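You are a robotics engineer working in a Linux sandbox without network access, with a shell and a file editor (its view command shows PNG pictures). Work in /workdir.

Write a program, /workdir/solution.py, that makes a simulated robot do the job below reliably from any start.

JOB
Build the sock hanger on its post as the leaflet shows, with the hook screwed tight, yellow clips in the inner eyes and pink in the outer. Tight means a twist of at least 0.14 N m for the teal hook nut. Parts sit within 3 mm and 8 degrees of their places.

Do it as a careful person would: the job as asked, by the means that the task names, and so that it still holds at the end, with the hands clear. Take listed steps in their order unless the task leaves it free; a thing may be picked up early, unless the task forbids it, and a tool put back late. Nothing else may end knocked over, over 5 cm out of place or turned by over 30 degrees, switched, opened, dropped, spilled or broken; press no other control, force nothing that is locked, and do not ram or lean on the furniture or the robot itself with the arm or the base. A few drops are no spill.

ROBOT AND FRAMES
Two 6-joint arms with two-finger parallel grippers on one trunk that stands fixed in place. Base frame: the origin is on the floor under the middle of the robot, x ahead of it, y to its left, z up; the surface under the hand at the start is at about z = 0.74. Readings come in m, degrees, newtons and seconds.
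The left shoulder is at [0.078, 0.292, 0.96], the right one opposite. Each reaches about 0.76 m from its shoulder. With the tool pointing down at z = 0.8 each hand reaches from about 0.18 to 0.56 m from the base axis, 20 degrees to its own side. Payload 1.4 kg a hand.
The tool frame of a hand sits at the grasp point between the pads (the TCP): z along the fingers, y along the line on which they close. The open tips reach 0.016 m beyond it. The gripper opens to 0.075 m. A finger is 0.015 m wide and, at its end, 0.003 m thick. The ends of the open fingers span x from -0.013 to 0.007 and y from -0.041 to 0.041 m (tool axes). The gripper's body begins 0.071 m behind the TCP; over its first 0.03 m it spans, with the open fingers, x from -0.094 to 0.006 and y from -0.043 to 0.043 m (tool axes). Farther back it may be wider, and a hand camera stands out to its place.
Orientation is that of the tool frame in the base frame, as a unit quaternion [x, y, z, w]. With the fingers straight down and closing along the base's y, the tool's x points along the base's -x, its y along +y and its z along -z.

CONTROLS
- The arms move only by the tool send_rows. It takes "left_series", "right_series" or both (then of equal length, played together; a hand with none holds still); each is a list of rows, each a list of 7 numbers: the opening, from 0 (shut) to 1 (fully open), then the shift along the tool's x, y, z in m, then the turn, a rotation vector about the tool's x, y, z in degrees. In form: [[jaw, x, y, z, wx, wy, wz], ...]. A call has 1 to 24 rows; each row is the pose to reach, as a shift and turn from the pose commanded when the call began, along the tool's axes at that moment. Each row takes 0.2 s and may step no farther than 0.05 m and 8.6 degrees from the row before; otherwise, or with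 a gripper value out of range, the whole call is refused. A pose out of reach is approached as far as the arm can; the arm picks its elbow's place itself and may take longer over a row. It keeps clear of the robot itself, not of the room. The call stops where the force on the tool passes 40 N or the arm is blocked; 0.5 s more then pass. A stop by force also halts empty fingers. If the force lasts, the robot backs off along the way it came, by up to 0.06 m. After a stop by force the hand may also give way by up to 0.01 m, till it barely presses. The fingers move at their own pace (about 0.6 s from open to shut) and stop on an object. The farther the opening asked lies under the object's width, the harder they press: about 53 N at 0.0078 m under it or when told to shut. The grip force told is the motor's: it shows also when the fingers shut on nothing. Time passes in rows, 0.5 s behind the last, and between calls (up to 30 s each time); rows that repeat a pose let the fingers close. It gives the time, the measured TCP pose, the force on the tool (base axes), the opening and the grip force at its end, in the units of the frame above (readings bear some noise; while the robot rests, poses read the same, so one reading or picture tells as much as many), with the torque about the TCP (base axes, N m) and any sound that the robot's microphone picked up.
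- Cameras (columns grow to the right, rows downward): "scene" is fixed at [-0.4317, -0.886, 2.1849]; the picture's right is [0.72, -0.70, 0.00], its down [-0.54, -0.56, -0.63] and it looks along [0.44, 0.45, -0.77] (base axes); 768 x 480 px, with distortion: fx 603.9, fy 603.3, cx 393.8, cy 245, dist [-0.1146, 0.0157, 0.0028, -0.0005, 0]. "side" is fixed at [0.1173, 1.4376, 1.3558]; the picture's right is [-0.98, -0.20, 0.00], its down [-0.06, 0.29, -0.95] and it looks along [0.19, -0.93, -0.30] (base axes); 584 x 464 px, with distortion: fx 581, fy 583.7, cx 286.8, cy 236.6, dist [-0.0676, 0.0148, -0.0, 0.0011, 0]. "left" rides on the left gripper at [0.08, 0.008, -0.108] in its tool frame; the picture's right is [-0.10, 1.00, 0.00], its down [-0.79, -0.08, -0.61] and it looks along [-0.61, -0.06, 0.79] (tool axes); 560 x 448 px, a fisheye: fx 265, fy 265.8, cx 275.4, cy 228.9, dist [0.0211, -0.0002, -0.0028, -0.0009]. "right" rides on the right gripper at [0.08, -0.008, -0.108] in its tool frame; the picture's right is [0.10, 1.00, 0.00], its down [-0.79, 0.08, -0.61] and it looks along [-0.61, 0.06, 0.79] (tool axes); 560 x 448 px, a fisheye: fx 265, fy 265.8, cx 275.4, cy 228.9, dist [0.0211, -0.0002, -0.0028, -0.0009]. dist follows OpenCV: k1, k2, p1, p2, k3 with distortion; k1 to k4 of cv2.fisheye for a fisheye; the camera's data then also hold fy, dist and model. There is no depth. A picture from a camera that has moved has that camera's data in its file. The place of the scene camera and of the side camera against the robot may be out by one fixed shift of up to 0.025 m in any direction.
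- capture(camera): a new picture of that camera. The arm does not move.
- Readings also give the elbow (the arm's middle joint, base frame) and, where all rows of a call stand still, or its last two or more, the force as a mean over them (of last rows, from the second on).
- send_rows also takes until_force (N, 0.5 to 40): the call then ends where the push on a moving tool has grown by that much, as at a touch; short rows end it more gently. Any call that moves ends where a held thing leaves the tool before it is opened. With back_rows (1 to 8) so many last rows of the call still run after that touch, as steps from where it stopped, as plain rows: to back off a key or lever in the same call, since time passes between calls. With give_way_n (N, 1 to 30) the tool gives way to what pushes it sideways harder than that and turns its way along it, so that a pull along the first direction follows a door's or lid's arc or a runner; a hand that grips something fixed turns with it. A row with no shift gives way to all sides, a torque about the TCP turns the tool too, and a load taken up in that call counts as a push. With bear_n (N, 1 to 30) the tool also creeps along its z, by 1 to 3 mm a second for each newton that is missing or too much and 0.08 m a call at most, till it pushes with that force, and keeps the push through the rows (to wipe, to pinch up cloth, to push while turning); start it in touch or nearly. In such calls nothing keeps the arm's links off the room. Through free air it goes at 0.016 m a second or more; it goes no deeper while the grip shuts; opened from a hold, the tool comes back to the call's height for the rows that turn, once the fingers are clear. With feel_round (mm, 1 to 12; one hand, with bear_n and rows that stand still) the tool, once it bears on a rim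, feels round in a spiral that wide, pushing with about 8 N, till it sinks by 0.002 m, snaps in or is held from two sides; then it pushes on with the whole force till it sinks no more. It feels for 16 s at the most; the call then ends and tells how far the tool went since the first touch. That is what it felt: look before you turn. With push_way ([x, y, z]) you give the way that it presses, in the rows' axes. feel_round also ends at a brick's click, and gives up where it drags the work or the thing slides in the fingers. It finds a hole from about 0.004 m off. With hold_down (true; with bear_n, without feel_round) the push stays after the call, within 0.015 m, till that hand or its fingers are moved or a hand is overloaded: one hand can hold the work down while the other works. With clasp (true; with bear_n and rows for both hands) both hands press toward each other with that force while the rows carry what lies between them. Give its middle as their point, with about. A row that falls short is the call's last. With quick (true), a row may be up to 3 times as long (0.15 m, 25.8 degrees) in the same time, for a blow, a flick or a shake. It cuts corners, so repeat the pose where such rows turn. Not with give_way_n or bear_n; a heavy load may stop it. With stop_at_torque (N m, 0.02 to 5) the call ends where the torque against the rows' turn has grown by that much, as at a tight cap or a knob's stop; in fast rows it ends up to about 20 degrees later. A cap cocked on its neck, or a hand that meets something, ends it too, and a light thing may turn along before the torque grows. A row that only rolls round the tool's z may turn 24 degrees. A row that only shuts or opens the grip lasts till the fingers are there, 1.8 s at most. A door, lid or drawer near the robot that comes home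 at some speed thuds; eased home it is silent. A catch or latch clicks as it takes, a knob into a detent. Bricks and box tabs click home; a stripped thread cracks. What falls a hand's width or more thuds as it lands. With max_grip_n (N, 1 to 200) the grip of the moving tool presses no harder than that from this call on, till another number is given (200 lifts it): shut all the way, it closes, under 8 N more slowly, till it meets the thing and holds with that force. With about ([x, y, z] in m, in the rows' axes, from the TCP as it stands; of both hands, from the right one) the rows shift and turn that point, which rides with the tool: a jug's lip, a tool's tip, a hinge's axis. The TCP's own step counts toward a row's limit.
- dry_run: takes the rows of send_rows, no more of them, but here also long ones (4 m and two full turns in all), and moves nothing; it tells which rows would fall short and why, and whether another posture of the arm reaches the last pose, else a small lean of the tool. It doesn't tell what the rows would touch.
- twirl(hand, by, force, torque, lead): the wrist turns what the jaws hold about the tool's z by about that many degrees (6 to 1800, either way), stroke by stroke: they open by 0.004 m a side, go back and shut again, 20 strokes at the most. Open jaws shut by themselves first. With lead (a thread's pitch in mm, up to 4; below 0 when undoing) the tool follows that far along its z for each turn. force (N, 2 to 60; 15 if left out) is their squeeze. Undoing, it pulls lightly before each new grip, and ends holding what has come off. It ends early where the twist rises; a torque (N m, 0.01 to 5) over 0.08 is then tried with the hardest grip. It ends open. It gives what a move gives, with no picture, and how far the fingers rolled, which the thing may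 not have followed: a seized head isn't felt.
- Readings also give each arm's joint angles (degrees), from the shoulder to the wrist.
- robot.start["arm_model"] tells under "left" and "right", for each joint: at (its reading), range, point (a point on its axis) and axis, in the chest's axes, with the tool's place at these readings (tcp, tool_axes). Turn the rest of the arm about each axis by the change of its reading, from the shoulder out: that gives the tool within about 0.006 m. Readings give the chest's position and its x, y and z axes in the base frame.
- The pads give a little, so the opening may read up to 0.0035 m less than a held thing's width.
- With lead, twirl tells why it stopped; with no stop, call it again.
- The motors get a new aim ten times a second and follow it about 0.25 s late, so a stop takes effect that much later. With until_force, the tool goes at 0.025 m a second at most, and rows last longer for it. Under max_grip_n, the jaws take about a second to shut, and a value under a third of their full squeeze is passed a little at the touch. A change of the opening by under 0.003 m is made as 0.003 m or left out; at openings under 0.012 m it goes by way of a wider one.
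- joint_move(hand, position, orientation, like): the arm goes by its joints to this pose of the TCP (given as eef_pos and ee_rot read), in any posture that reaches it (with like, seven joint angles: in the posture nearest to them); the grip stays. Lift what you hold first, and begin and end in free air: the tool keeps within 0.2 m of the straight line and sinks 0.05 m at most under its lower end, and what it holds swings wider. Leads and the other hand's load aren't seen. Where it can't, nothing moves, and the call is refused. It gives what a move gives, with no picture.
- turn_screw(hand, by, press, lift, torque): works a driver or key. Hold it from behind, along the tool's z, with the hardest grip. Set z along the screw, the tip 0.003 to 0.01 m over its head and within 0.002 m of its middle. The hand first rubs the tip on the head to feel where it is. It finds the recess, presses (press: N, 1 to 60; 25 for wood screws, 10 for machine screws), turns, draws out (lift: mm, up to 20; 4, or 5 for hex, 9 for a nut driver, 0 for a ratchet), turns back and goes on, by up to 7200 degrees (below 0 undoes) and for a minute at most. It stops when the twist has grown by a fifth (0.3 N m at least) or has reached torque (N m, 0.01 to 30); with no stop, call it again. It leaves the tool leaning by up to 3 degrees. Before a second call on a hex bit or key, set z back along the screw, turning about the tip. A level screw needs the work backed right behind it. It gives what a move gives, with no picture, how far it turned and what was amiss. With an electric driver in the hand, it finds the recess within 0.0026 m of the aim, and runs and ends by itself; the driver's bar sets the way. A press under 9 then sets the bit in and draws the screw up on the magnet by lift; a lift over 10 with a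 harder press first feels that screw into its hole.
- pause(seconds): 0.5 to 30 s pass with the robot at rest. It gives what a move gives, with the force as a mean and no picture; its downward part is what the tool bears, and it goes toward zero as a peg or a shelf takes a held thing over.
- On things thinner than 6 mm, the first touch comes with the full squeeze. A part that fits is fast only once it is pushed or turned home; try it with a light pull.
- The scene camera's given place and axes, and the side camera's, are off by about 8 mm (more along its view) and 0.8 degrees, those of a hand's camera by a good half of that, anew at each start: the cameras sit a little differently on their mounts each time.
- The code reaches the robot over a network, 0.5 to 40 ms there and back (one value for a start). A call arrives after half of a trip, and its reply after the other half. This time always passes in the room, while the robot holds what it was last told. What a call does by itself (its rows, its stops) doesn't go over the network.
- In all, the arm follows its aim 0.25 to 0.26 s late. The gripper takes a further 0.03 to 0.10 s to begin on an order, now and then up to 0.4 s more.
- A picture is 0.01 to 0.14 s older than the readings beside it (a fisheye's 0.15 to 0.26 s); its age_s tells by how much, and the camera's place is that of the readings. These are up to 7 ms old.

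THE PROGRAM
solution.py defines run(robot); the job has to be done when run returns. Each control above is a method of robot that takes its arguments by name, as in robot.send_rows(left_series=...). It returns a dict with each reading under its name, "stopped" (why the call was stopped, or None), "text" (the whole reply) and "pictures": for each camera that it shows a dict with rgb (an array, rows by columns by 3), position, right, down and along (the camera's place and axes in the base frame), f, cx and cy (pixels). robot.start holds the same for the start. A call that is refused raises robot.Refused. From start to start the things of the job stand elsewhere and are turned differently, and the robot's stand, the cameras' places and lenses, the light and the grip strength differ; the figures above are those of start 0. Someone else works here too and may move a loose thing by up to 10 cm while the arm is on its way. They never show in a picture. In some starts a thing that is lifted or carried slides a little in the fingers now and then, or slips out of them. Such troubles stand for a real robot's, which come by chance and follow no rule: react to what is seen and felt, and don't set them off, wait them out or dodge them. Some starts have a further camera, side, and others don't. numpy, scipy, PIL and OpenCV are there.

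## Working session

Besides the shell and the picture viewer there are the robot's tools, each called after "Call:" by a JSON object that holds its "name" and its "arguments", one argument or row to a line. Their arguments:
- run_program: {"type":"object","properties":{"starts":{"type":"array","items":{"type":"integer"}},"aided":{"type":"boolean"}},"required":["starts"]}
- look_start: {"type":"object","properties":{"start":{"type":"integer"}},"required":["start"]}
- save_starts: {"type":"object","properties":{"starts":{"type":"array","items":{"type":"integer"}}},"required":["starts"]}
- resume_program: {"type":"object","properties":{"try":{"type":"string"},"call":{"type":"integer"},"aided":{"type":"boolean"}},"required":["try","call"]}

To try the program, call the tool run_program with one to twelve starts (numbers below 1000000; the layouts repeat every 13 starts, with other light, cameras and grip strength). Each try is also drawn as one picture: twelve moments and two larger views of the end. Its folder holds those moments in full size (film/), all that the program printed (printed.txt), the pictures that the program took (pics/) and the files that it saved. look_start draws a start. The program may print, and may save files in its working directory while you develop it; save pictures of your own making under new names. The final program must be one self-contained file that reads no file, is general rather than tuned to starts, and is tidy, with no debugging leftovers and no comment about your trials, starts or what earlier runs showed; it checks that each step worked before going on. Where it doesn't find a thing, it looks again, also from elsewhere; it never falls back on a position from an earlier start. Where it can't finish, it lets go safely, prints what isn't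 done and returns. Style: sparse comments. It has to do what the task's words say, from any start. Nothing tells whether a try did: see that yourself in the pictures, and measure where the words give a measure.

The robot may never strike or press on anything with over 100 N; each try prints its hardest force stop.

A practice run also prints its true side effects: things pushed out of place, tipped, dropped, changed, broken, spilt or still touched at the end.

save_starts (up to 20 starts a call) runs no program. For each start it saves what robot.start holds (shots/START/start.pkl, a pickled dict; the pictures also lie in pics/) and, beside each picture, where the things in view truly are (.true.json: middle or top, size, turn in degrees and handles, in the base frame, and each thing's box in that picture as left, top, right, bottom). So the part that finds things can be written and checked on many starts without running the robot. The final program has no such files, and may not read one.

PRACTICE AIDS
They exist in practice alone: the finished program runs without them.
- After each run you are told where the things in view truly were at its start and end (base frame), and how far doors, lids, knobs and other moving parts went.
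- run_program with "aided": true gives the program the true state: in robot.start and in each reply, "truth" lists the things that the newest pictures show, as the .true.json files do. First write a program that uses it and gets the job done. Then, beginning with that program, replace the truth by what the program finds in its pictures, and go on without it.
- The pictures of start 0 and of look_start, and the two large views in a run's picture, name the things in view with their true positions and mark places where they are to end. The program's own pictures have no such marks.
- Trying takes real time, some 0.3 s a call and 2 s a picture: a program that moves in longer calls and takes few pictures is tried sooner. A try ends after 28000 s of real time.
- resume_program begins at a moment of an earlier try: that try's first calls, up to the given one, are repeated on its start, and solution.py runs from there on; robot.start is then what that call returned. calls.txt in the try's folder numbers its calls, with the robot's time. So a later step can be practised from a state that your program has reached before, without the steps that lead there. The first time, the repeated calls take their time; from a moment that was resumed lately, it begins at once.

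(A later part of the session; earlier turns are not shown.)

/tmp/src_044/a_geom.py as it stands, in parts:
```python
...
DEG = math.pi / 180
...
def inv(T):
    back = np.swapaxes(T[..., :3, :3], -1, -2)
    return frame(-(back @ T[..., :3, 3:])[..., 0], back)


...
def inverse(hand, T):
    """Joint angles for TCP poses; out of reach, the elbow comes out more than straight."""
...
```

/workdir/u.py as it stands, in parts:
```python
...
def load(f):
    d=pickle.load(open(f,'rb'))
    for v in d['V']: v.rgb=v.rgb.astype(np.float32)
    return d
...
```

```bash
cd /workdir; cat src/g_plan.py
```

```text
from f_world import *


# ---------------------------------------------------------------- planning

BACK = placed(0, 0, -30)
TOUCHING = 2.5 * MM


def surface(shape, count, keep=lambda points: points[:, 0] < 9):
    cloud = np.random.default_rng(0).uniform(shape.low, shape.high, (150000, 3))
    cloud = np.concatenate([shape.edges[:, 0], cloud[abs(shape.distance(cloud) + 0.4 * MM) < 0.4 * MM][:4000]])
    return thinned(cloud[keep(cloud)], count)


def hand_points():
    """Rows of a point on the hand, the side of the finger that it rides on, and the room that it needs."""
    camera = Shape([box(BLACK, (-20, 20), (-28, 28), (-36, 4), placed(80, 0, -108) @ spin(EY, -37 * DEG)),
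                    box(BLACK, (10, 80), (-25, 25), (-150, -112))])
    body = Shape([box(BLACK, (-94, 7), (-43, 43), (-110, -71)), box(BLACK, (-90, 7), (-22, 22), (-71, -55)),
                  box(BLACK, (-84, 0), (-42, 42), (-270, -110))])
    groups = [(surface(camera, 70), 0, 7), (surface(body, 200, lambda p: p[:, 2] > -0.112), 0, 2),
              (surface(body, 50, lambda p: p[:, 2] < -0.112), 0, 10)]
    z = np.arange(-71, 16, 1.5)
    _, front, pad, _, outer = (np.interp(z, FINGER[::-1, 0], column[::-1]) for column in FINGER.T)
    ridges = np.r_[np.c_[front, pad + 2, z][z < -9], np.c_[7.5 + 0 * z, outer, z][z < -9][::2]] * MM
    lip = np.c_[front, pad, z][z > -9] * MM
    for side, finger in FINGERS.items():
        groups += [(surface(finger, 60, lambda p: p[:, 2] > -0.01), side, 0), (lip * [1, side, 1], side, 0),
                   (surface(finger, 60, lambda p: p[:, 2] < -0.01), side, 3), (ridges * [1, side, 1], side, 3)]
    return np.array([[*point, side, room * MM] for points, side, room in groups for point in points])


HAND = hand_points()
TIPS = HAND[HAND[:, 2] > 11 * MM]
HAND_CORNERS = HAND[np.unique((HAND[:, :3] @ Rotation.random(300, 0).as_matrix()[:, 0].T).argmax(0))]


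def hand_cloud(width, points=HAND):
    return points[:, :3] + np.asarray(width)[..., None, None] / 2 * points[:, 3:4] * EY


class Grasps:
    """Ways to hold a kind of part: the tool's pose in the part's frame, the width there, and a cost."""

    DEPTHS = [(0, 2, 0.0), (1, 7, 0.2), (2, 10, 0.7), (3, 12.5, 1.5)]
    SPARES = [(14, 0), (7, 1)]

    def __init__(self, kind, pinches):
        rows = []
        for pinch, width, cost, swings in pinches:
            pinch = pinch @ spin(EY, math.pi - np.radians(swings))
            for x, z, shallow in self.DEPTHS[:3 if width > 20 and kind is not DISC else 4]:
                rows += [(pose, width * MM, (width + spare) * MM, cost + shallow + tight) for pose in pinch @ placed(-x, 0, -z)
                         for spare, tight in self.SPARES[:2 if kind in CLIPS else 1]]
        poses, widths, openings, costs = map(np.array, zip(*rows))

        def room(x, z, width):
            points = apply(poses @ placed(x, 0, z), hand_cloud(width))
            return kind.shape.distance(points.reshape(-1, 3)).reshape(len(poses), -1).min(1) / MM

        fits = (room(0, 0, widths) > -1.6) & np.all([room(0, z, openings) > 1.5 for z in (0, -15, -30)], axis=0)
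        costs += 2.0 * (np.minimum(room(-2, 1, widths), room(2, 1, widths)) < (-0.7 if kind is ARM else -1.6))
        self.poses, self.widths, self.openings, self.costs = poses[fits], widths[fits], openings[fits], costs[fits]


ABOVE, AROUND, SIDES = np.arange(-60, 61, 10), np.arange(-180, 180, 10), np.r_[-140:-39:20, 40:141:20]
PINCHES = {
    ARM: [(placed(x, 0, 5, turn), 14, cost, ABOVE) for turn in (0, math.pi) for x, cost in ((22, 0.2), (28, 0), (80, 1), (86, 1))],
    DISC: [(placed(0, 0, z), 57, cost, ABOVE) for z, cost in ((4, 0), (6, 1))],
    NUT: [(placed(0, 0, 9) @ turn, 27.6, 0.5, AROUND) for turn in turns(24)]
    + [(placed(0, 0, RING_HEIGHT + RING - 4) @ turn, 7, 0, ABOVE) for turn in turns(2)]
    + [(placed(0, 0, RING_HEIGHT, math.pi / 2) @ turn, 46.8, 2, AROUND) for turn in turns(2)]
    + [(placed(0, 0, RING_HEIGHT, math.pi / 2) @ spin(EX, angle * DEG) @ placed(0, RING, 0) @ turn, 8, 3, SIDES)
       for angle in range(-30, 181, 30) for turn in turns(2)],
    **{kind: [(placed(0, 0, z, math.pi / 2), width, cost, AROUND) for z, width, cost in ((7, 21.2, 0), (-27, 11, 2), (-47, 10, 3))]
       + [(placed(0, 0, z, math.pi / 2), 21.2, cost, ABOVE) for z, cost in ((9, 0), (10.5, 0.7))] for kind in CLIPS}}
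GRASPS = {kind: Grasps(kind, pinches) for kind, pinches in PINCHES.items()}
LAST_RESORTS = {
    ARM: [(placed(x, 0, 5) @ spin(EX, turn), width, 1) for x in (0, 10, 40, 70, 98)
          for turn, width in ((0, 14), (math.pi / 2, 10), (math.pi, 14), (-math.pi / 2, 10))]
    + [(placed(x, 0, 5) @ turn, 26, 2) for x in (INNER_EYE, OUTER_EYE) for turn in turns(2)],
    DISC: [(placed(18, 0, 4) @ spin(EX, turn), 8, 2) for turn in (math.pi / 2, -math.pi / 2)],
    NUT: [],
    **{kind: [(placed(0, 0, z), 13.5 + z / 12, 1) for z in range(-56, -15, 4)]
       + [(placed(0, 0, z), width, 0.5) for z, width in ((-6, 16.4), (3, 21.2), (10, 21.2))] for kind in CLIPS}}
ODD_PINCHES = {kind: [pinch[:3] for pinch in PINCHES[kind] + LAST_RESORTS[kind]] for kind in KINDS}


class Station:
    """A place for a part: its poses that come to the same, the way out, and the heights at which it has to go in."""

    def __init__(self, kind, pose, slide=np.zeros(3), cost=0.0, any_turn=False, entries=(), host=None):
        self.offset, self.cost, self.entries, self.host = pose, cost, entries, host
        pose = self.pose
        upright = abs(pose[2, 2]) > 0.6
        if kind.round and not upright:
            level = frame(pose[:3, 3], along(pose[:3, 2], np.cross(EZ, pose[:3, 2])))
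            self.poses = level @ kind.symmetries[[0, 1, 11, 12, 13, 23]]
        else:
            self.poses = pose @ (turns(24) if any_turn else kind.symmetries)
        self.slide = slide
        self.rise = slide + (72 if kind in CLIPS and upright else 28) * MM * EZ

    @property
    def pose(self):
        return self.host.face_up @ self.offset if self.host else self.offset


def stance_cost(arm, tools):
    """Low for a hand that points down with its joints well inside their limits, away from poses that have failed."""
    read, true = arm.calibration.rough_joints(tools), arm.calibration.bent_joints(tools)
    room = np.minimum(slack(read), slack(true, TRUE_LIMITS)) / DEG
    cost = np.where(room > 2, (np.maximum(14 - room, 0) / 10) ** 2 + 2 * (1 + tools[..., 2, 2]), np.inf)
    cost += (np.maximum(50 - np.minimum(read[..., 2], true[..., 2] + 12 * DEG) / DEG, 0) / 18) ** 2
    near = np.isfinite(cost) & (tools[..., 0, 3] - arm.calibration.shoulder[0, 3] < 0.3)
    cost[near] += room_cost((trunk_room(forward(arm.hand, read[near])) - 4 * MM) / 3.5)
    for miss in (tools - tool for tool in arm.spurned):
        cost += 9 * ((abs(miss[..., :3, :3]).max((-2, -1)) < 0.3) & (np.linalg.norm(miss[..., :3, 3], axis=-1) < 15 * MM))
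    return cost


def room_cost(room):
    return np.where(room > 0.6 * MM, 1.5 * (np.maximum(6 - room / MM, 0) / 5) ** 2, np.inf)


def squeeze_cost(room):
    return (np.maximum(3.5 - room / MM, 0) / 1.5) ** 2


def minimise(judge, bounds, count, tries, rng, kept=20):
    """Tries random numbers, then ones ever nearer to the best; judge gives their costs and a result."""
    low, high, scale = np.transpose(bounds)
    numbers = rng.uniform(low, high, (count, len(low)))
    for scatter in (8, 6, 4, 2, 1):
        best = numbers[np.argsort(judge(numbers)[0])[:kept]]
        jitter = rng.normal(size=(tries, len(low))) * scatter * scale
        numbers = np.clip(np.r_[best, best[rng.integers(kept, size=tries)] + jitter], low, high)
    return judge(numbers)[1]


Step = namedtuple("Step", "arm tool hold width opening way_out target cost")


class Planner:
    STEP_COST = 5

    def __init__(self, world, arms):
        self.world, self.arms = world, arms

    def room(self, tools, width, without=None, far=8 * MM, points=HAND):
        distances = self.world.distance(apply(tools, hand_cloud(width, points)), without, far + 10 * MM)
        return np.minimum((distances - points[:, 4]).min(-1), far)

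    def part_room(self, part, poses, far=15 * MM):
        return self.world.distance(apply(poses, part.kind.skin), part, far).min(-1)

    def exits(self, part):
        """Straight up if that is free; otherwise slides out from under what covers the part."""
        kind = part.kind
        straight = Station(kind, part.pose)
        least = min(self.part_room(part, part.pose), 0) - 0.7 * MM

        def free(station):
            way = np.concatenate([np.linspace(0 * EZ, station.slide, 8), np.linspace(station.slide, station.slide + 84 * MM * EZ, 13)])
            room = self.part_room(part, shifted(part.pose, way))
            return room.min() > least and room[-10:].min() > 3 * MM

        if apart(kind, np.concatenate([kind.stows, PLACES[kind]]), part.pose).min() < 8 * MM or free(straight):
            return [straight]
        found = []
        for way in turns(16)[:, :3, 0]:
            slides = (Station(kind, part.pose, (length * way + 2 * EZ) * MM, length / 40) for length in range(15, 110, 15))
            found += itertools.islice(filter(free, slides), 1)
        return found or [straight]

    def vacant(self, part, poses):
        rivals = CLIPS if part.kind in CLIPS else [part.kind]
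        others = np.array([p.centre for p in self.world.parts if p is not part and p.kind in rivals] + [np.zeros(3)])
        return [i for i, pose in enumerate(poses) if np.linalg.norm(others - apply(pose, part.kind.centre), axis=1).min() > 22 * MM]

    def stows(self, part):
        """Free places in the racks, on the rails and on the pegs; those near a part that lies loose cost more."""
        kind = part.kind
        entries = {ARM: (), DISC: (8,), NUT: (11,)}.get(kind, ENTRIES[kind])
        lying = np.array([p.centre for p in self.world.parts if p is not part and p.centre[2] < 0.775] + [np.zeros(3)])
        poses = kind.stows[self.vacant(part, kind.stows)]
        crowding = np.exp(-(np.linalg.norm(poses[:, None, :3, 3] - lying, axis=-1) / 0.09) ** 2).sum(1) * (kind in CLIPS)
        return [Station(kind, pose, cost=4 * cost, any_turn=kind is NUT, entries=entries) for pose, cost in zip(poses, crowding)
                if kind is not ARM or self.part_room(part, shifted(pose, 4 * MM * EZ)) > 3 * MM]

    def rests(self, part):
        """Free spots on the mat."""
        kind = part.kind
        lying = kind.rests[:1] if kind.round else kind.rests
        lying = (turns(1 if kind is DISC else 12)[:, None] @ lying).reshape(-1, 4, 4)
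        lying = shifted(lying, -apply(lying, kind.centre[None])[:, 0] * [1, 1, 0])
        poses = np.concatenate([placed(x, y, MAT_TOP) @ lying for x in range(-125, 90, 50) for y in range(-140, 380, 65)])
        skin = apply(poses, kind.skin[:70])
        on_mat = on_board(skin, -5 * MM).all(1)
        poses, skin = poses[on_mat], skin[on_mat]
        skin[..., 2] = np.maximum(skin[..., 2], (MAT_TOP + 9) * MM)
        free = np.ones(len(poses), bool)
        for lift in np.arange(0, 76, 15) * MM:
            free &= self.world.distance(skin + lift * EZ, part, 10 * MM).min(1) > 8 * MM
        return [Station(kind, pose, cost=0.5) for pose in poses[free]]

    def visit_room(self, part, tools, widths, openings, slides, rises):
        """Room round the open hand as it comes in, and round the shut one on the part's way out."""
        stages = [(tools @ placed(0, 0, -back), openings) for back in (0, 8, 18, 30)]
        stages += [(shifted(tools, slides + (rises - slides) * share), widths) for share in np.arange(7) / 6]
        stages += [(shifted(tools, slides * share), widths) for share in np.arange(5) / 5 if np.any(slides)]
        room = np.full(len(tools), np.inf)
        for poses, width in stages:
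            left = room > -2 * MM
            room[left] = np.minimum(room[left], self.room(poses[left], (width + 0 * left)[left], part))
        return room

    def visit_cost(self, arm, tools, rises):
        return (stance_cost(arm, tools) + stance_cost(arm, shifted(tools, rises))
                + stance_cost(arm, tools @ BACK)) / 3

    def first_step(self, part, goals):
        """The first move of the cheapest chain of grasps that brings a part to one of the goals, or None."""
        exits = self.exits(part)
        step = self.cheapest(part, exits, goals, [])
        if step is None or step.cost > 2.4 * self.STEP_COST:
            stops = [s for s in self.stows(part) + self.rests(part) if apart(part.kind, s.pose, part.pose) > 10 * MM]
            step = self.cheapest(part, exits, goals, stops) or step
        return step

    def cheapest(self, part, exits, goals, stops):
        """Shortest path over visits (a station, a hand and a grasp); only promising ones are checked for room."""
        grasps, stations = GRASPS[part.kind], exits + goals + stops
        count = len(grasps.poses)
        visits = []
        for s, station in enumerate(stations):
            rows = (station.poses[:, None, 2:3] @ grasps.poses)[:, :, 0]
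            heights = np.einsum("vgi,gpi->vgp", rows[..., :3], hand_cloud(grasps.openings, HAND_CORNERS))
            floor = (MAT_TOP if station.pose[2, 3] > 0.757 or s >= len(exits) else TABLE_TOP) * MM
            room = (heights - HAND_CORNERS[:, 4]).min(-1) + rows[..., 3] - floor
            v, g = np.nonzero((room > 0.6 * MM) & (rows[..., 2] < 0.1))
            tools, room = station.poses[v] @ grasps.poses[g], room[v, g]
            if station.pose[2, 2] > 0.6:
                room[tools[:, 2, 3] < station.pose[2, 3]] = 0
            if station.entries or s < len(exits):
                for width in (grasps.widths[g], grasps.openings[g]):
                    left = room > 0.6 * MM
                    room[left] = np.minimum(room[left], self.room(tools[left], width[left], part, 6 * MM, TIPS))
            visits.append([column[room > 0.6 * MM] for column in (np.full(len(g), s), g, tools, room)])
        place, grasp, tools, room = map(np.concatenate, zip(*visits))
        slides, rises, extra = (np.array([getattr(s, name) for s in stations])[place] for name in ("slide", "rise", "cost"))
        base = np.array([self.visit_cost(arm, tools, rises) + extra for arm in self.arms])
        hand, visit = np.nonzero(np.isfinite(base))
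        base, grip, at = base[hand, visit], hand * count + grasp[visit], place[visit]
        grip_cost = np.tile(grasps.costs, 2) + self.STEP_COST
        checked = np.zeros(len(room), bool)

        def least(index, values, size):
            result = np.full(size, np.inf)
            np.minimum.at(result, index, values)
            return result

        def spread_from(first, last, cost):
            resting_cost = np.full(len(stations), np.inf)
            for _ in range(3):
                resting_cost[first:last] = 0
                holding_cost = least(grip, resting_cost[at] + cost, 2 * count)
                resting_cost = least(at, (holding_cost + grip_cost)[grip] + cost, len(stations))
            resting_cost[first:last] = 0
            return resting_cost, holding_cost

        def through(cost):
            come, come_held = spread_from(0, len(exits), cost)
            go, go_held = spread_from(len(exits), len(exits) + len(goals), cost)
            cost = cost + grip_cost[grip]
            return cost + come[at] + go_held[grip], cost + come_held[grip] + go[at], go

        for _ in range(60):
            cost = base + room_cost(room[visit])
            total = np.minimum(*through(cost)[:2])
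            known = np.where(checked[visit], cost, np.inf)
            picks, _, go = through(known)
            picks = np.where(at < len(exits), picks, np.inf)
            if picks.min(initial=np.inf) <= total.min(initial=np.inf) + 0.3:
                break
            total[checked[visit]] = np.inf
            batch = np.argsort(total)[:120]
            batch = np.unique(visit[batch[np.isfinite(total[batch])]])
            room[batch] = self.visit_room(part, tools[batch], grasps.widths[grasp[batch]], grasps.openings[grasp[batch]],
                                          slides[batch], rises[batch])
            checked[batch] = True
        if not np.isfinite(picks).any():
            return None
        pick = picks.argmin()
        put = np.where((grip == grip[pick]) & (at >= len(exits)), known + go[at], np.inf).argmin()
        g, source = grasp[visit[pick]], stations[at[pick]]
        way_out = [np.r_[shift, 0, 0, 0] for shift in (source.slide, source.rise) if shift.any()]
        tool = tools[visit[pick]]
        hold = inv(tool) @ part.pose if part.kind in CLIPS else inv(grasps.poses[g])
        return Step(self.arms[hand[pick]], tool, hold, grasps.widths[g], grasps.openings[g], way_out, stations[at[put]], picks[pick])

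    def odd_pinches(self, part, numbers, most=3000):
        """Costs and steps for pinches given by their number, spin, swing, skew, depth and play."""
        choice, spins, swings, skews, depths, plays = numbers.T
        places, widths, costs = (np.array(column)[choice.astype(int)] for column in zip(*ODD_PINCHES[part.kind]))
        pads = part.pose @ spin(EZ, spins * part.kind.round) @ places @ spin(EY, swings)
        swivels = frame(pads[:, :3, 3]) @ spin(EZ, skews) @ frame(-pads[:, :3, 3])
        floor = np.where(on_board(pads[:, :3, 3], 10 * MM), MAT_TOP, TABLE_TOP) * MM
        tips = swivels @ pads
        tips[:, 2, 3] = np.maximum(tips[:, 2, 3], floor + 4.5 * MM)
        tips = tips @ placed(-1.5, 0, -16)
        heights = apply(tips, hand_cloud(widths * MM / np.cos(skews) + plays, HAND_CORNERS))[..., 2] - HAND_CORNERS[:, 4]
        depths = np.minimum((heights.min(1) - floor - 0.5 * MM) / np.maximum(-tips[:, 2, 2], 0.1), depths)
        tools = tips @ frame(np.outer(depths, EZ))
        holds = inv(tools) @ swivels @ part.pose
        stances = np.array([stance_cost(arm, tools) for arm in self.arms])
        costs = (costs + stances.min(0) + (skews / (22 * DEG)) ** 2 + (pads[:, 2, 1] / 0.3) ** 2
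                 + (np.maximum(7 - depths / MM, 0) / 3) ** 2 + ((10 - plays / MM) / 4) ** 2)
        k = np.nonzero(np.isfinite(costs) & (pads[:, 2, 2] < -0.25) & (abs(pads[:, 2, 1]) < 0.55) & (depths > 2 * MM))[0][:most]
        x, y, z = np.moveaxis(apply(inv(tools[k]) @ part.pose, part.kind.skin) / MM, -1, 0)
        between = (z < 18) & (x < 9.5) & (x > np.interp(-z, -FINGER[:, 0], FINGER[:, 1]) - 2.5)
        low, high = np.where(between, y, 0).min(1) * MM, np.where(between, y, 0).max(1) * MM
        tools[k] = tools[k] @ frame(np.outer((low + high) / 2, EY))
        openings, room = plays.copy(), np.full(len(tools), -np.inf)
        openings[k] += high - low
        shanks = HAND[HAND[:, 2] < 8 * MM]
        room[k] = np.min([self.room(tools[k], openings[k], part, points=shanks),
                          self.room(tools[k], widths[k] * MM, part, points=shanks[::4]),
                          self.room(tools[k], openings[k], part, points=TIPS) + 4 * MM], axis=0)
        costs = np.where(openings < OPENING, costs + squeeze_cost(room), np.inf)
        best = costs.argmin()
        return costs, Step(self.arms[stances[:, best].argmin()], tools[best], holds[best], widths[best] * MM, openings[best],
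                           None, None, costs[best])

    def odd_step(self, part):
        """A step that only brings a part out into the open, for where no proper grasp has room; or None."""
        steps = []
        for askew in (10, 30, 50, 65) * 3:
            bounds = [(0, len(ODD_PINCHES[part.kind]) - 0.1, 0.1), (-9, 9, DEG), (-9, 9, DEG), (-askew * DEG, askew * DEG, DEG),
                      (3 * MM, 12 * MM, 0.3 * MM), (4.5 * MM, 10 * MM, 0.3 * MM)]
            step = minimise(lambda numbers: self.odd_pinches(part, numbers), bounds, 50000, 400, self.world.rng)
            room = self.room(step.tool @ frame(np.outer(np.arange(0, -33, -4) * MM, EZ)), step.opening, part).min()
            if room > -TOUCHING and step.cost + stance_cost(step.arm, step.tool @ BACK) < min([99] + [s.cost for s in steps]):
                bounds = [(4 * MM, 30 * MM, MM)] + [(0, 1, 0.03)] * 2 + [(-0.07, 0.07, 1.5 * MM)] * 2 + [(-0.35, 0.35, 0.7 * DEG)] * 3
                steps += filter(None, [minimise(lambda numbers: self.ways_out(part, step, numbers), bounds, 400, 80, self.world.rng)])
                log("odd", desc(step.tool), "%.1f room %.1f" % (step.cost, room / MM), [round(s.cost, 1) for s in steps])  # dbg
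            if steps and askew == 65:
                break
        return min(steps, key=lambda step: step.cost, default=None)

    def ways_out(self, part, step, numbers):
        """Costs of ways that lift a part a little, draw it aside and raise it; and the step with the best, if that is clear."""
        lifts, leans, aside = numbers[:, :1], numbers[:, 1:3], np.insert(numbers[:, 3:], 2, 0, axis=1)
        ups = np.r_[EZ, 0, 0, 0] - leans[..., None] * np.r_[EZ + step.tool[:3, 2], 0, 0, 0]
        corners = np.cumsum(np.stack([lifts * ups[:, 0], aside, 0.08 * ups[:, 1]], axis=1), axis=1)
        shares = np.array([np.interp(np.r_[-0.5:1.01:0.25, 1.1:2:0.13], range(-1, 3), row) for row in np.eye(4)[1:]]).T
        tools = nudged(step.tool, (shares @ corners).reshape(-1, 6)).reshape(len(numbers), -1, 4, 4)
        costs = stance_cost(step.arm, tools).mean(1) + np.linalg.norm(aside * [25, 25, 0, 3, 3, 2], axis=1)
        k = np.isfinite(costs)
        leeway = np.where(np.arange(len(shares)) < 4, 2 * MM - min(self.part_room(part, step.tool @ step.hold), 0), 0)
        rooms = np.full((2, len(numbers)), -np.inf)
        rooms[0, k] = (self.part_room(part, tools[k] @ step.hold) + leeway).min(1)
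        rooms[1, k] = self.room(tools[k], step.width, part, points=HAND[::2]).min(1)
        costs += squeeze_cost(rooms).sum(0) / 2 + leeway[0] / (2 * MM)
        best = costs.argmin()
        clear = rooms[:, best].min() > -TOUCHING
        return costs, step._replace(way_out=list(corners[best]), cost=step.cost + costs[best]) if clear else None

    def landing(self, arm, count=20000):
        """A tool pose that lays the held part on a free spot of the mat, flat or so that it tips over flat; or None."""
        part, rng = arm.held, self.world.rng
        tools = tool_pose(rng.uniform([-0.14, -0.17, 0], [0.1, 0.38, 0], (count, 3)), rng.uniform(-2.4, 2.4, count),
                          rng.uniform(-0.6, 1.3, count), rng.normal(0, 0.3, count))
        skin = apply(tools @ arm.hold, part.kind.skin[:80])
        hand = apply(tools, hand_cloud(arm.opening, HAND_CORNERS))[..., 2] - HAND_CORNERS[:, 4]
        rise = (MAT_TOP + 1.5) * MM - np.minimum(skin[..., 2].min(1), hand.min(1))
        tools[:, 2, 3] += rise
        poses = tools @ arm.hold
        centres = apply(poses, part.kind.centre[None])[:, 0]
        outward = unit((centres - arm.calibration.shoulder[:3, 3]) * [1, 1, 0])
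        cost = self.visit_cost(arm, tools, 40 * MM * EZ) + centres[:, 2] / (2 * MM) + (poses[:, :3, 2] * outward).sum(1)
        cost += np.linalg.norm(centres - part.centre, axis=1) / 0.15 + 15 * (part.kind is ARM) * (abs(poses[:, 2, 2]) < 0.5)
        cost[~on_board(skin, -10 * MM).all(1)] = np.inf
        best = np.argsort(cost)[:min(400, np.isfinite(cost).sum())]
        flat = skin[best, :30] * [1, 1, 0]
        near = [self.world.distance(flat + (MAT_TOP + height) * MM * EZ, part, height * MM).min(1) / MM for height in (10, 45)]
        cost = cost[best] + np.where(near[0] > 8, (45 - near[1]) / 8, np.inf)
        best, cost = best[np.argsort(cost)[:40]], np.sort(cost)[:40]
        cost += room_cost(self.visit_room(part, tools[best], arm.width, arm.opening, np.zeros(3), 40 * MM * EZ))
        return tools[best[cost.argmin()]] if np.isfinite(cost).any() else None

    def best_pose(self, arm, station):
        """Of a station's poses, the one that suits the way the part is held; None if none does."""
        part = arm.held
        poses = station.pose @ turns(72) if part.kind.round else station.poses
        tools = poses @ inv(arm.hold)
        cost = self.visit_cost(arm, tools, station.rise)
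        best = np.argsort(cost)[:min(40, np.isfinite(cost).sum())]
        if not len(best):
            return None
        tools = shifted(tools[best], 2 * MM * EZ)
        cost = cost[best] + room_cost(self.visit_room(part, tools, arm.width, arm.opening, station.slide, station.rise) + MM)
        return poses[best[cost.argmin()]] if np.isfinite(cost.min()) else None

    def path_room(self, arm, joints):
        tools = arm.calibration.tool(arm.q, arm.way) @ inv(forward(arm.hand, arm.q + arm.calibration.state[6:12]))
        tools = tools @ forward(arm.hand, joints + arm.calibration.state[6:12])
        room = self.room(tools, arm.width, arm.held, 14 * MM)
        room = np.minimum(room, trunk_room(forward(arm.hand, joints)))
        return np.minimum(room, self.part_room(arm.held, tools @ arm.hold)) if arm.held else room

    def route(self, arm, goal):
        """Corners of a path among the joints that keeps the hand and its load clear, or None."""
        rng, ends = self.world.rng, np.array([arm.q, goal])
        rooms, spots = self.path_room(arm, ends), forward(arm.hand, ends)[:, :3, 3]

        def moved(q, shift):
            return arm.calibration.bounded(inverse(arm.hand, shifted(forward(arm.hand, q), np.asarray(shift) * MM)))

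        def clear(corners):
            joints = np.concatenate([np.linspace(a, b, 2 + int(np.linalg.norm((b - a) * [0.5, 0.5, 0.4, 0.25, 0.2, 0.1]) / (8 * MM)))
                                     for a, b in zip(corners, corners[1:])])
            gone = np.linalg.norm(forward(arm.hand, joints)[:, None, :3, 3] - spots, axis=-1)
            need = np.minimum((rooms - 1.5 * MM + gone * margin / 60).min(1), margin * MM)
            return all((self.path_room(arm, joints[i::3]) > need[i::3]).all() for i in range(min(3, len(joints))))

        def climbs(q):
            ways = [[q, moved(q, height * EZ)] for height in (25, 50, 80, 120, 180)]
            for aside in rng.normal([0, 0, 10], [35, 35, 10], (tries, 3)):
                ways.append([q, moved(q, aside), moved(q, aside + rng.normal([-10, 0, 130], [25, 25, 40]))])
            return [[q]] + list(itertools.islice(filter(clear, ways), 8))

        for margin, tries in ((12, 0), (12, 40), (5, 100)):
            if clear(ends):
                return [goal]
            paths = [first + last[::-1] for first, last in itertools.product(climbs(arm.q), climbs(goal))]
            for path in sorted(paths, key=lambda path: np.linalg.norm(np.diff(path, axis=0), axis=1).sum()):
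                if clear(path):
                    return path[1:]
        return None

    def lowered(self, arm):
        """The tool's pose straight below, where the hand or its load is about to touch."""
        tools = shifted(arm.tool, np.outer(np.arange(0, -200, -2) * MM, EZ))
        room = np.minimum(self.room(tools, arm.opening, arm.held), self.part_room(arm.held, tools @ arm.hold))
        return tools[np.argmax(room < min(room[0] - 0.5 * MM, MM))]

    def viewpoint(self, arms, points, before, lowest, reach=0.22):
        """An arm and its joints for a clear view of the points, from another side than the views before."""
        rng, middle, count = self.world.rng, points.mean(0), 1500
        options = []
        for arm in arms:
            tools = tool_pose(np.zeros(3), rng.uniform(-2, 2, count), rng.uniform(-0.4, 0.9, count), rng.normal(0, 0.3, count))
            cameras = tools @ arm.mount
            sight = cameras[:, :3, :3] @ unit(np.array([0, -0.3, 1]))
            distance = reach * rng.uniform(0.85, 1.7, count)
            eyes = middle - sight * distance[:, None]
            tools[:, :3, 3] = eyes - cameras[:, :3, 3]
            cost = stance_cost(arm, tools) + 3 * distance / reach + 8 * np.maximum(sight[:, 2] + 0.7, 0)
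            cost[tools[:, 2, 3] < lowest] = np.inf
            for view in before:
                cost += 6 * np.exp((sight @ unit(middle - view.pose[:3, 3]) - 1) / 0.08)
            best = np.argsort(cost)[:min(50, np.isfinite(cost).sum())]
            scene = Scene(self.world.items())
            for i in best[self.room(tools[best], OPENING, far=25 * MM) > 20 * MM] if len(best) else ():
                seen = scene.cast(eyes[i], unit(points - eyes[i]))[0] > np.linalg.norm(points - eyes[i], axis=1) - 3 * MM
                options.append((cost[i] - 5 * seen.mean(), arm, tools[i]))
        _, arm, tool = min(options, key=lambda option: option[0], default=(0, None, None))
        return arm, arm and arm.calibration.joints(tool, arm.way)
```

```bash
cd /workdir; cat dev.py; cat src/dbg.py; sed -n 1,185p src/a_geom.py | grep -n "" | sed -n 60,185p
```

```text
import sys; sys.path.insert(0,'/workdir/src')
import j_build,traceback
from j_build import *
j_build.print=lambda *a: log('PRINT',*a) if not a[0].startswith('Trying') else None
STATE.update(limit=2600,most=10)
def run(robot):
    try: j_build.run(Proxy(robot))
    except Enough: log('ENOUGH')
    except Exception: log(traceback.format_exc());raise
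from a_geom import *
import pickle,time,copy,os
np.set_printoptions(precision=1,suppress=True,linewidth=200)
U=np.r_[[MM]*3,[DEG]*3]
KEPT=[];T0=time.time();CLOCK=[None]
def log(*a):
    if a[0]=='MISHAP': STATE['mishaps']=STATE.get('mishaps',0)+1
    with open('log.txt','a') as f: print('%4d'%(time.time()-T0),CLOCK[0]() if CLOCK[0] else '',*a,file=f)
def show(T): return '%s z%s x%s'%((T[:3,3]/MM).round(1),np.array2string(T[:3,2],precision=2),np.array2string(T[:3,0],precision=2))
def desc(T): return 'at %s tilt %.0f head %.0f'%((T[:3,3]/MM).round(),math.acos(min(1,-T[2,2]))/DEG,math.atan2(-T[0,1],T[1,1])/DEG)
def keep(v,W):
    v=copy.copy(v);v.parts=[(p.kind.name,p.pose) for p in W.parts];v.rgb=v.rgb.astype(np.uint8);os.makedirs('views',exist_ok=True);KEPT.append(0);pickle.dump(v,open('views/%03d.pkl'%(len(KEPT)-1),'wb'))

STATE=dict(truth=None,calls=0)
def truth(part):
    tr=STATE['truth']
    if not tr: return
    hub=STATE.get('hub')
    if hub is None: return
    sh=part.kind.shape;mine=apply(part.pose,(sh.low+sh.high)/2)
    c=[(apply(spin(EZ,-STATE.get('yaw',0)*DEG),np.array(t['centre'])-[hub[0],hub[1],0]),t) for t in tr if part.kind.name.split()[-1] in t['name'] and (part.kind.name.split()[0] in t['name'])]
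    if c:
        p,t=min(c,key=lambda x:np.linalg.norm(x[0]-mine));log('   TRUTH',p/MM,'yaw',t.get('yaw'),'tilt',t.get('tilt'),'mine-true',(mine-p)/MM)
class Enough(Exception): pass
class Proxy:
    def __init__(s,robot): s.robot=robot;s.start=robot.start;s.Refused=robot.Refused;s.t=robot.start.get('t',0);CLOCK[0]=lambda:'c%d t%.0f'%(STATE['calls'],s.t);STATE['truth']=robot.start.get('truth')
    def __getattr__(s,name):
        def f(**kw):
            r=getattr(s.robot,name)(**kw);STATE['calls']+=1;s.t=r.get('t',s.t);STATE['truth']=r.get('truth',STATE['truth'])
            for t in STATE['truth'] or ():
                if t['name']=='brown work board': STATE['yaw']=t['yaw']+90
                if t['name']=='hanger hub':
                    was=STATE.setdefault('hub0',t['centre']);STATE['hub']=t['centre']
                    if math.dist(was,t['centre'])>.0015: log('BOARD MOVED',(np.array(t['centre'])-was)/MM,STATE.get('yaw'));STATE['hub0']=t['centre']
            if s.t>STATE.get('limit',1e9) or STATE.get('mishaps',0)>STATE.get('most',99): raise Enough()
            if name!='capture':
                with open('replies.txt','a') as o: print('---',STATE['calls'],name,{k:v for k,v in kw.items() if 'series' not in k},'\n',r.get('text'),file=o)
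                if r.get('stopped'): log('STOPPED',r['stopped'])
                if r.get('sound') or r.get('heard'): log('SOUND',r.get('sound') or r.get('heard'))
            return r
        return f
def checkpoint(w):
    import c_models as c,io
    class P(pickle.Pickler):
        def persistent_id(s,o):
            if isinstance(o,c.Kind): return o.name
            if isinstance(o,Proxy): return 'robot'
            if isinstance(o,dict) and 'pictures' in o: return 'reply'
    os.makedirs('cp',exist_ok=True)
    with open('cp/%d.pkl'%STATE['calls'],'wb') as f: P(f).dump((w,STATE['calls'],STATE.get('hub')))
    log('CHECKPOINT',STATE['calls'])
def restore(file,robot):
    import c_models as c
    class P(pickle.Unpickler):
        def persistent_load(s,n): return robot if n=='robot' else (robot and robot.start) if n=='reply' else next(k for k in c.KINDS if k.name==n)
    w,STATE['calls'],STATE['hub']=P(open(file,'rb')).load();return w
def record(*a):
    with open('moves.pkl','ab') as f: pickle.dump((STATE['calls'],)+a,f)
def hanger():
    hub=STATE.get('hub');out=[]
    for t in STATE['truth'] or ():
        if t['name']=='hanger hub': out.append('hub %d'%(t['yaw']+90))
        if t['name']=='teal hook nut': out.append('nut %d'%t['yaw'])
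    arms=sorted((math.atan2(t['centre'][1]-hub[1],t['centre'][0]-hub[0])/DEG) for t in STATE['truth'] or () if t['name']=='teal hanger arm')
    return ' '.join(out)+' arms '+' '.join('%.1f'%(a%90-45) for a in arms)
60:def nudged(T, step):
61:    """T shifted and turned about its own origin, along the outer axes."""
62:    return frame(T[..., :3, 3] + step[..., :3], rot(step[..., 3:]) @ T[..., :3, :3])
63:
64:
65:def gap(T, start):
66:    """The step for which nudged(start, step) is T."""
67:    return np.r_[T[:3, 3] - start[:3, 3], rotvec(T[:3, :3] @ start[:3, :3].T)]
68:
69:
70:def shifted(T, shift):
71:    return frame(T[..., :3, 3] + shift, T[..., :3, :3])
72:
73:
74:def lever(offset):
75:    """Turns a step about one point into the same step about a point that far from it."""
76:    return np.block([[np.eye(3), -skew(offset)], [np.zeros((3, 3)), np.eye(3)]])
77:
78:
79:def spread(shift, turn):
80:    """Covariance of a pose from its deviations in mm and degrees."""
81:    return np.diag(np.r_[np.ones(3) * shift * MM, np.ones(3) * turn * DEG] ** 2)
82:
83:
84:def along(axis, side=None):
85:    z = unit(np.asarray(axis, float))
86:    if side is None:
87:        side = EX if abs(z[0]) < 0.9 else EY
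88:    x = unit(side - z * (side @ z))
89:    return np.column_stack([x, np.cross(z, x), z])
90:
91:
92:def tool_pose(position, heading=0.0, pitch=0.0, roll=0.0):
93:    """Fingers down, camera behind; pitch swings the fingers toward the heading."""
94:    turn = spin(EZ, heading) @ spin(EY, math.pi - np.asarray(pitch)) @ spin(EX, roll)
95:    return frame(position, turn[..., :3, :3])
96:
97:
98:def heading(pose):
99:    return math.atan2(pose[1, 0], pose[0, 0])
100:
101:
102:def wrap(angle):
103:    return (angle + math.pi) % (2 * math.pi) - math.pi
104:
105:
106:# ---------------------------------------------------------------- kinematics
107:
108:SHOULDER = {"left": np.array([0.06, 0.3, 0.96]), "right": np.array([0.06, -0.3, 0.96])}
109:AXES = np.array([EZ, EY, EY, EY, EX, EZ])
110:LINKS = np.array([[0.02, 0, 0], [0, 0, 0.264], [-0.06, 0, 0.245], [0, 0, 0.074], [0, 0, 0],
111:                  [0.044, 0, 0.1663]])
112:LIMITS = np.radians([[-110, 110], [-60, 115], [21, 170], [-87, 87], [-85, 85], [-117, 117]])
113:TRUE_LIMITS = np.radians([[-120, 120], [-80, 118], [0, 175], [-91, 91], [-88, 88], [-119, 119]])
114:
115:
116:def chain(hand, q):
117:    """Frames at the six joints and at the TCP."""
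118:    q = np.asarray(q)
119:    frames = [frame(SHOULDER[hand] + np.zeros(q.shape[:-1] + (3,)))]
120:    for i in range(6):
121:        frames.append(frames[-1] @ spin(AXES[i], q[..., i]) @ frame(LINKS[i]))
122:    return frames
123:
124:
125:def forward(hand, q):
126:    return chain(hand, q)[-1]
127:
128:
129:def jacobian(hand, q):
130:    frames = chain(hand, q)
131:    axes = np.array([F[:3, :3] @ axis for F, axis in zip(frames, AXES)])
132:    levers = frames[-1][:3, 3] - np.array([F[:3, 3] for F in frames[:6]])
133:    return np.hstack([np.cross(axes, levers), axes]).T
134:
135:
136:def inverse(hand, T):
137:    """Joint angles for TCP poses; out of reach, the elbow comes out more than straight."""
138:    R = T[..., :3, :3]
139:    wrist = T[..., :3, 3] - R @ LINKS[5] - SHOULDER[hand]
140:    swing = np.arctan2(wrist[..., 1], wrist[..., 0])
141:    R = spin(EZ, -swing)[..., :3, :3] @ R
142:    pitch = np.arctan2(R[..., 0, 2], R[..., 2, 2]) % (2 * math.pi)
143:    out = np.hypot(wrist[..., 0], wrist[..., 1]) - LINKS[0, 0] - LINKS[3, 2] * np.sin(pitch)
144:    up = wrist[..., 2] - LINKS[3, 2] * np.cos(pitch)
145:    upper, fore = np.linalg.norm(LINKS[1:3], axis=1)
146:    cosine = (out ** 2 + up ** 2 - upper ** 2 - fore ** 2) / (2 * upper * fore)
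147:    bend, beyond = np.arccos(np.clip(cosine, -1, 1)), np.arccosh(np.maximum(cosine, 1))
148:    lift = np.arctan2(out, up) - np.arctan2(fore * np.sin(bend), upper + fore * np.cos(bend))
149:    elbow = bend + math.atan2(-LINKS[2, 0], LINKS[2, 2])
150:    return np.stack([swing, lift, elbow - beyond, pitch - lift - elbow, -np.arcsin(np.clip(R[..., 1, 2], -1, 1)),
151:                     np.arctan2(R[..., 1, 0], R[..., 1, 1])], axis=-1)
152:
153:
154:def slack(q, limits=LIMITS):
155:    """Angle left to the nearest joint limit."""
156:    return np.minimum(q - limits[:, 0], limits[:, 1] - q).min(axis=-1)
157:
158:
159:def trunk_room(tools):
160:    """Room between the hand and the robot's own stand and shoulders."""
161:    spheres = np.array([(x, side * y, z, radius) for x, y, z, radius in ((-34, 25, -48, 36), (94, 21, -123, 5), (8, 39, 8, 2))
162:                        for side in (-1, 1)]) * MM
163:    x, y, z = np.moveaxis(apply(tools, spheres[:, :3]), -1, 0)
164:    stand = np.linalg.norm(np.maximum([x - 0.164, abs(y) - 0.435, z - 0.865], 0), axis=0)
165:    shoulder = np.linalg.norm([x - 0.06, abs(y) - 0.3, np.maximum(z - 0.975, 0)], axis=0) - 0.063
166:    return (np.minimum(stand, shoulder) - spheres[:, 3]).min(-1)
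167:
168:
169:def weight_torques(hand, q):
170:    frames = chain(hand, q)
171:    origins = [F[:3, 3] for F in frames]
172:    masses = [(1, 1.3, (origins[1] + origins[2]) / 2), (2, 1.0, (origins[2] + origins[3]) / 2),
173:              (3, 0.45, origins[4]), (5, 0.9, apply(frames[6], [-0.044, 0, -0.1]))]
174:    moments = [sum(mass * (centre - origins[j]) for link, mass, centre in masses if link >= j) for j in range(6)]
175:    return np.array([frames[j][:3, :3] @ AXES[j] @ skew(9.81 * EZ) @ moments[j] for j in range(6)])
176:
177:
178:def read_joints(reply, hand):
179:    """Joint angles, sharpened by the finer reading of the TCP."""
180:    q = np.radians(np.delete(reply[hand + "_joint angles"], 2)) - [0, 0, 0, 0, math.pi / 2, 0]
181:    if hand == "left":
182:        q *= [-1, 1, 1, 1, -1, -1]
183:    J = jacobian(hand, q)[:3]
184:    miss = reply[hand + "_eef_pos"] - forward(hand, q)[:3, 3]
185:    return q + J.T @ np.linalg.solve(J @ J.T + 0.1 ** 2 * np.eye(3), miss)
```

```bash
cd /workdir; cat > t96.py <<'EOF'
import sys,glob,os,json,numpy as np
sys.path.insert(0,'src')
from a_geom import *
R=glob.glob('/workdir/runs/%s*'%sys.argv[1])[0];a,b=int(sys.argv[2]),int(sys.argv[3])
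calls=[l.split()[0] for l in open(R+'/calls.txt') if 'capture' in l]
fs=sorted((f for f in glob.glob(R+'/pics/*.json') if not os.path.basename(f).startswith('000')),key=lambda f:int(os.path.basename(f).split('_')[0]))
np.set_printoptions(precision=1,suppress=True,linewidth=200)
for i in range(a,b+1):
    j=json.load(open(fs[i])); hand='left' if 'left' in fs[i] else 'right'
    if i==a: print(j)
    C=np.eye(4);C[:3,0]=j['right'];C[:3,1]=j['down'];C[:3,2]=j['along'];C[:3,3]=j['position']
    s=1 if hand=='left' else -1
    M=np.eye(4);M[:3,0]=[-.1*s,1,0];M[:3,1]=[-.79,-.08*s,-.61];M[:3,2]=[-.61,-.06*s,.79];M[:3,3]=[.08,.008*s,-.108]
    u,_,v=np.linalg.svd(M[:3,:3]);M[:3,:3]=u@v
    T=C@np.linalg.inv(M)
    q=inverse(hand,T)
    print(i,calls[i],hand,T[:3,3]*1000,'z',T[:3,2]*100,'x',T[:3,0]*100,'q',q/DEG)
EOF
python3 t96.py 044_start3006 154 172
```

```text
{'position': [0.3169, -0.0334, 0.8037], 'right': [0.8464, 0.5149, 0.1366], 'down': [-0.0916, -0.112, 0.9895], 'along': [0.5247, -0.8499, -0.0476], 'f': 265.0, 'cx': 275.4, 'cy': 228.9, 'fy': 265.8, 'dist': [0.0211, -0.0002, -0.0028, -0.0009], 'model': 'fisheye', 'age_s': 0.238}
154 457 right [ 387.8 -147.5  795. ] z [ 47.2 -60.4 -64.2] x [-16.3  65.6 -73.7] q [ 41.1  32.7 114.6  36.3  49.9 110.9]
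155 459 right [ 393.5 -155.4  785.1] z [ 48.  -60.3 -63.8] x [-16.7  65.1 -74.1] q [ 39.6  33.6 116.4  31.3  50.4 107.6]
156 463 right [ 403.5 -163.3  807.4] z [ 48.2 -59.7 -64.1] x [-16.1  65.9 -73.5] q [ 37.4  29.7 116.1  32.3  50.1 104.4]
157 467 right [ 519.3 -168.2  881.9] z [  3.1  74.5 -66.6] x [-3.6 66.7 74.5] q [ -2.7  50.3  75.6  54.5 -48.3  85.9]
158 469 right [ 518.5 -167.2  858.8] z [  2.8  74.9 -66.2] x [-4.2 66.3 74.8] q [ -2.6  52.7  77.   50.9 -48.5  85.4]
159 472 right [ 520.1 -169.9  861.3] z [  3.9  71.9 -69.4] x [-4.8 69.5 71.7] q [ -2.5  51.4  77.1  50.8 -46.1  86. ]
160 475 right [ 521.  -167.2  860.9] z [  3.4  75.1 -65.9] x [-4.1 66.  75. ] q [ -2.6  52.7  76.5  50.9 -48.7  85.8]
161 477 right [ 521.2 -168.1  852.9] z [  3.5  75.  -66.1] x [-4.2 66.2 74.8] q [ -2.7  53.5  76.8  49.7 -48.6  85.8]
162 480 right [ 520.3 -171.   876.3] z [  3.4  70.3 -71.1] x [-4.9 71.1 70.1] q [ -2.4  50.   75.2  54.5 -44.7  85.7]
163 482 right [ 521.3 -167.8  870. ] z [  3.8  75.4 -65.6] x [-3.6 65.7 75.3] q [ -2.8  51.7  76.4  51.8 -49.   86.2]
164 485 right [ 523.3 -172.4  875.9] z [  3.9  70.3 -71. ] x [-3.6 71.1 70.2] q [ -2.6  50.3  74.7  54.4 -44.8  86.5]
165 487 right [ 523.  -170.2  873.4] z [  6.8  72.7 -68.4] x [-0.7 68.5 72.8] q [ -2.7  49.   79.2  49.  -46.8  89.8]
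166 490 right [ 518.7 -168.4  874.4] z [  2.8  73.5 -67.8] x [-3.3 67.8 73.4] q [ -2.6  50.7  76.   53.7 -47.3  86. ]
167 492 right [ 520.4 -168.5  870.1] z [  3.1  73.9 -67.3] x [-2.9 67.3 73.9] q [ -2.6  51.4  76.1  52.8 -47.7  86.4]
168 495 right [ 522.2 -169.3  874.9] z [  3.8  70.  -71.3] x [-3.6 71.4 69.9] q [ -2.1  49.9  75.5  53.6 -44.5  87.1]
169 497 right [ 521.  -169.2  870.1] z [  3.9  76.  -64.9] x [-3.9 65.  75.9] q [ -3.   51.8  76.4  51.9 -49.5  85.7]
170 502 right [ 430.9 -146.5  825.8] z [ 68.1  26.6 -68.2] x [-65.1 -20.5 -73.1] q [ 22.4  15.9 137.5 -20.4   0.8   3.4]
171 506 right [ 417.2 -153.1  824.3] z [ 71.3  27.6 -64.5] x [-61.5 -19.6 -76.4] q [ 22.4  13.6 144.  -27.4   1.    3.1]
172 510 right [ 435.4 -152.7  875.8] z [ 11.2  -2.9 -99.3] x [-16.1  98.6  -4.7] q [16.6 25.5 97.1 51.7  3.4 97.1]
```

```bash
cd /workdir; sed 's/limit=2600/limit=860/' dev.py > solution.py
```

```text
(no output)
```

Call:
{"name": "run_program", "arguments": {
  "starts": [3006,2032],
  "aided": true
}}

```text
start 3006: the program ran to its end; ended at 860 s after 518 calls; force stops 0; side effects: hanger hook is still touched; picture: runs/045_start3006/film.png
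truly, at the start (base frame, m): teal hanger arm middle [0.45, 0.21, 0.764], turned 0.0 degrees; yellow sock clip middle [0.451, -0.363, 0.757], turned 149.0 degrees; pink sock clip middle [0.43, -0.419, 0.794], turned -90.0 degrees; teal hanger arm middle [0.45, 0.153, 0.764], turned 0.0 degrees; yellow sock clip middle [0.43, -0.473, 0.794], turned -90.0 degrees; pink sock clip middle [0.455, -0.523, 0.757], turned 167.0 degrees; teal hanger arm middle [0.45, 0.096, 0.764], turned 0.0 degrees; yellow sock clip middle [0.54, -0.419, 0.794], turned -90.0 degrees; pink sock clip middle [0.564, -0.342, 0.757], turned -15.0 degrees; teal hanger arm middle [0.45, 0.039, 0.764], turned 0.0 degrees; yellow sock clip middle [0.54, -0.527, 0.794], turned -90.0 degrees; pink sock clip middle [0.54, -0.473, 0.794], turned -90.0 degrees; white clamp disc middle [0.59, 0.075, 0.761], turned -90.0 degrees; teal hook nut middle [0.628, 0.169, 0.759], turned -55.0 degrees; hanger hub middle [0.525, -0.16, 0.82], turned -90.0 degrees; brown work board middle [0.505, -0.16, 0.778], turned -90.0 degrees
truly, at the end (base frame, m): teal hanger arm middle [0.468, -0.104, 0.822], turned 136.0 degrees; yellow sock clip middle [0.43, -0.365, 0.794], turned 17.0 degrees; pink sock clip middle [0.43, -0.419, 0.794], turned -90.0 degrees; teal hanger arm middle [0.468, -0.217, 0.822], turned -134.0 degrees; yellow sock clip middle [0.43, -0.473, 0.794], turned -90.0 degrees; pink sock clip middle [0.43, -0.527, 0.794], turned 48.0 degrees; teal hanger arm middle [0.581, -0.104, 0.822], turned 46.0 degrees; yellow sock clip middle [0.54, -0.419, 0.794], turned -90.0 degrees; pink sock clip middle [0.54, -0.366, 0.794], turned 18.0 degrees; teal hanger arm middle [0.581, -0.217, 0.822],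 turned -45.0 degrees; yellow sock clip middle [0.54, -0.527, 0.794], turned -90.0 degrees; pink sock clip middle [0.54, -0.473, 0.794], turned -90.0 degrees; white clamp disc middle [0.525, -0.16, 0.831], turned -111.0 degrees; teal hook nut middle [0.525, -0.16, 0.879], turned -75.0 degrees; hanger hub middle [0.525, -0.16, 0.82], turned -91.0 degrees; brown work board middle [0.505, -0.16, 0.778], turned -90.0 degrees

start 2032: the program ran to its end; ended at 862 s after 495 calls; force stops 0; side effects: none; picture: runs/045_start2032/film.png
truly, at the start (base frame, m): teal hanger arm middle [0.35, 0.21, 0.764], turned 0.0 degrees; yellow sock clip middle [0.33, -0.365, 0.794], turned -90.0 degrees; pink sock clip middle [0.359, -0.417, 0.757], turned 88.0 degrees; teal hanger arm middle [0.35, 0.153, 0.764], turned 0.0 degrees; yellow sock clip middle [0.33, -0.473, 0.794], turned -90.0 degrees; pink sock clip middle [0.33, -0.527, 0.794], turned -90.0 degrees; teal hanger arm middle [0.35, 0.096, 0.764], turned 0.0 degrees; yellow sock clip middle [0.456, -0.423, 0.792], turned -101.0 degrees; pink sock clip middle [0.47, -0.357, 0.757], turned -59.0 degrees; teal hanger arm middle [0.35, 0.039, 0.764], turned 0.0 degrees; yellow sock clip middle [0.44, -0.527, 0.794], turned -90.0 degrees; pink sock clip middle [0.476, -0.473, 0.757], turned 162.0 degrees; white clamp disc middle [0.49, 0.075, 0.761], turned -90.0 degrees; teal hook nut middle [0.567, 0.117, 0.755], turned 102.0 degrees; hanger hub middle [0.425, -0.16, 0.82], turned -90.0 degrees; brown work board middle [0.405, -0.16, 0.778], turned -90.0 degrees
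truly, at the end (base frame, m): teal hanger arm middle [0.368, -0.217, 0.822], turned -134.0 degrees; yellow sock clip middle [0.33, -0.365, 0.794], turned -90.0 degrees; pink sock clip middle [0.44, -0.42, 0.794], turned -6.0 degrees; teal hanger arm middle [0.481, -0.104, 0.822], turned 45.0 degrees; yellow sock clip middle [0.33, -0.473, 0.794], turned -90.0 degrees; pink sock clip middle [0.33, -0.527, 0.794], turned -90.0 degrees; teal hanger arm middle [0.481, -0.217, 0.822], turned -45.0 degrees; yellow sock clip middle [0.33, -0.419, 0.794], turned -164.0 degrees; pink sock clip middle [0.44, -0.366, 0.794], turned 8.0 degrees; teal hanger arm middle [0.368, -0.104, 0.822], turned 135.0 degrees; yellow sock clip middle [0.44, -0.527, 0.794], turned -90.0 degrees; pink sock clip middle [0.439, -0.474, 0.794], turned 87.0 degrees; white clamp disc middle [0.424, -0.16, 0.831], turned -113.0 degrees; teal hook nut middle [0.425, -0.16, 0.881], turned -1.0 degrees; hanger hub middle [0.425, -0.16, 0.82], turned -90.0 degrees; brown work board middle [0.405, -0.16, 0.778], turned -90.0 degrees
```

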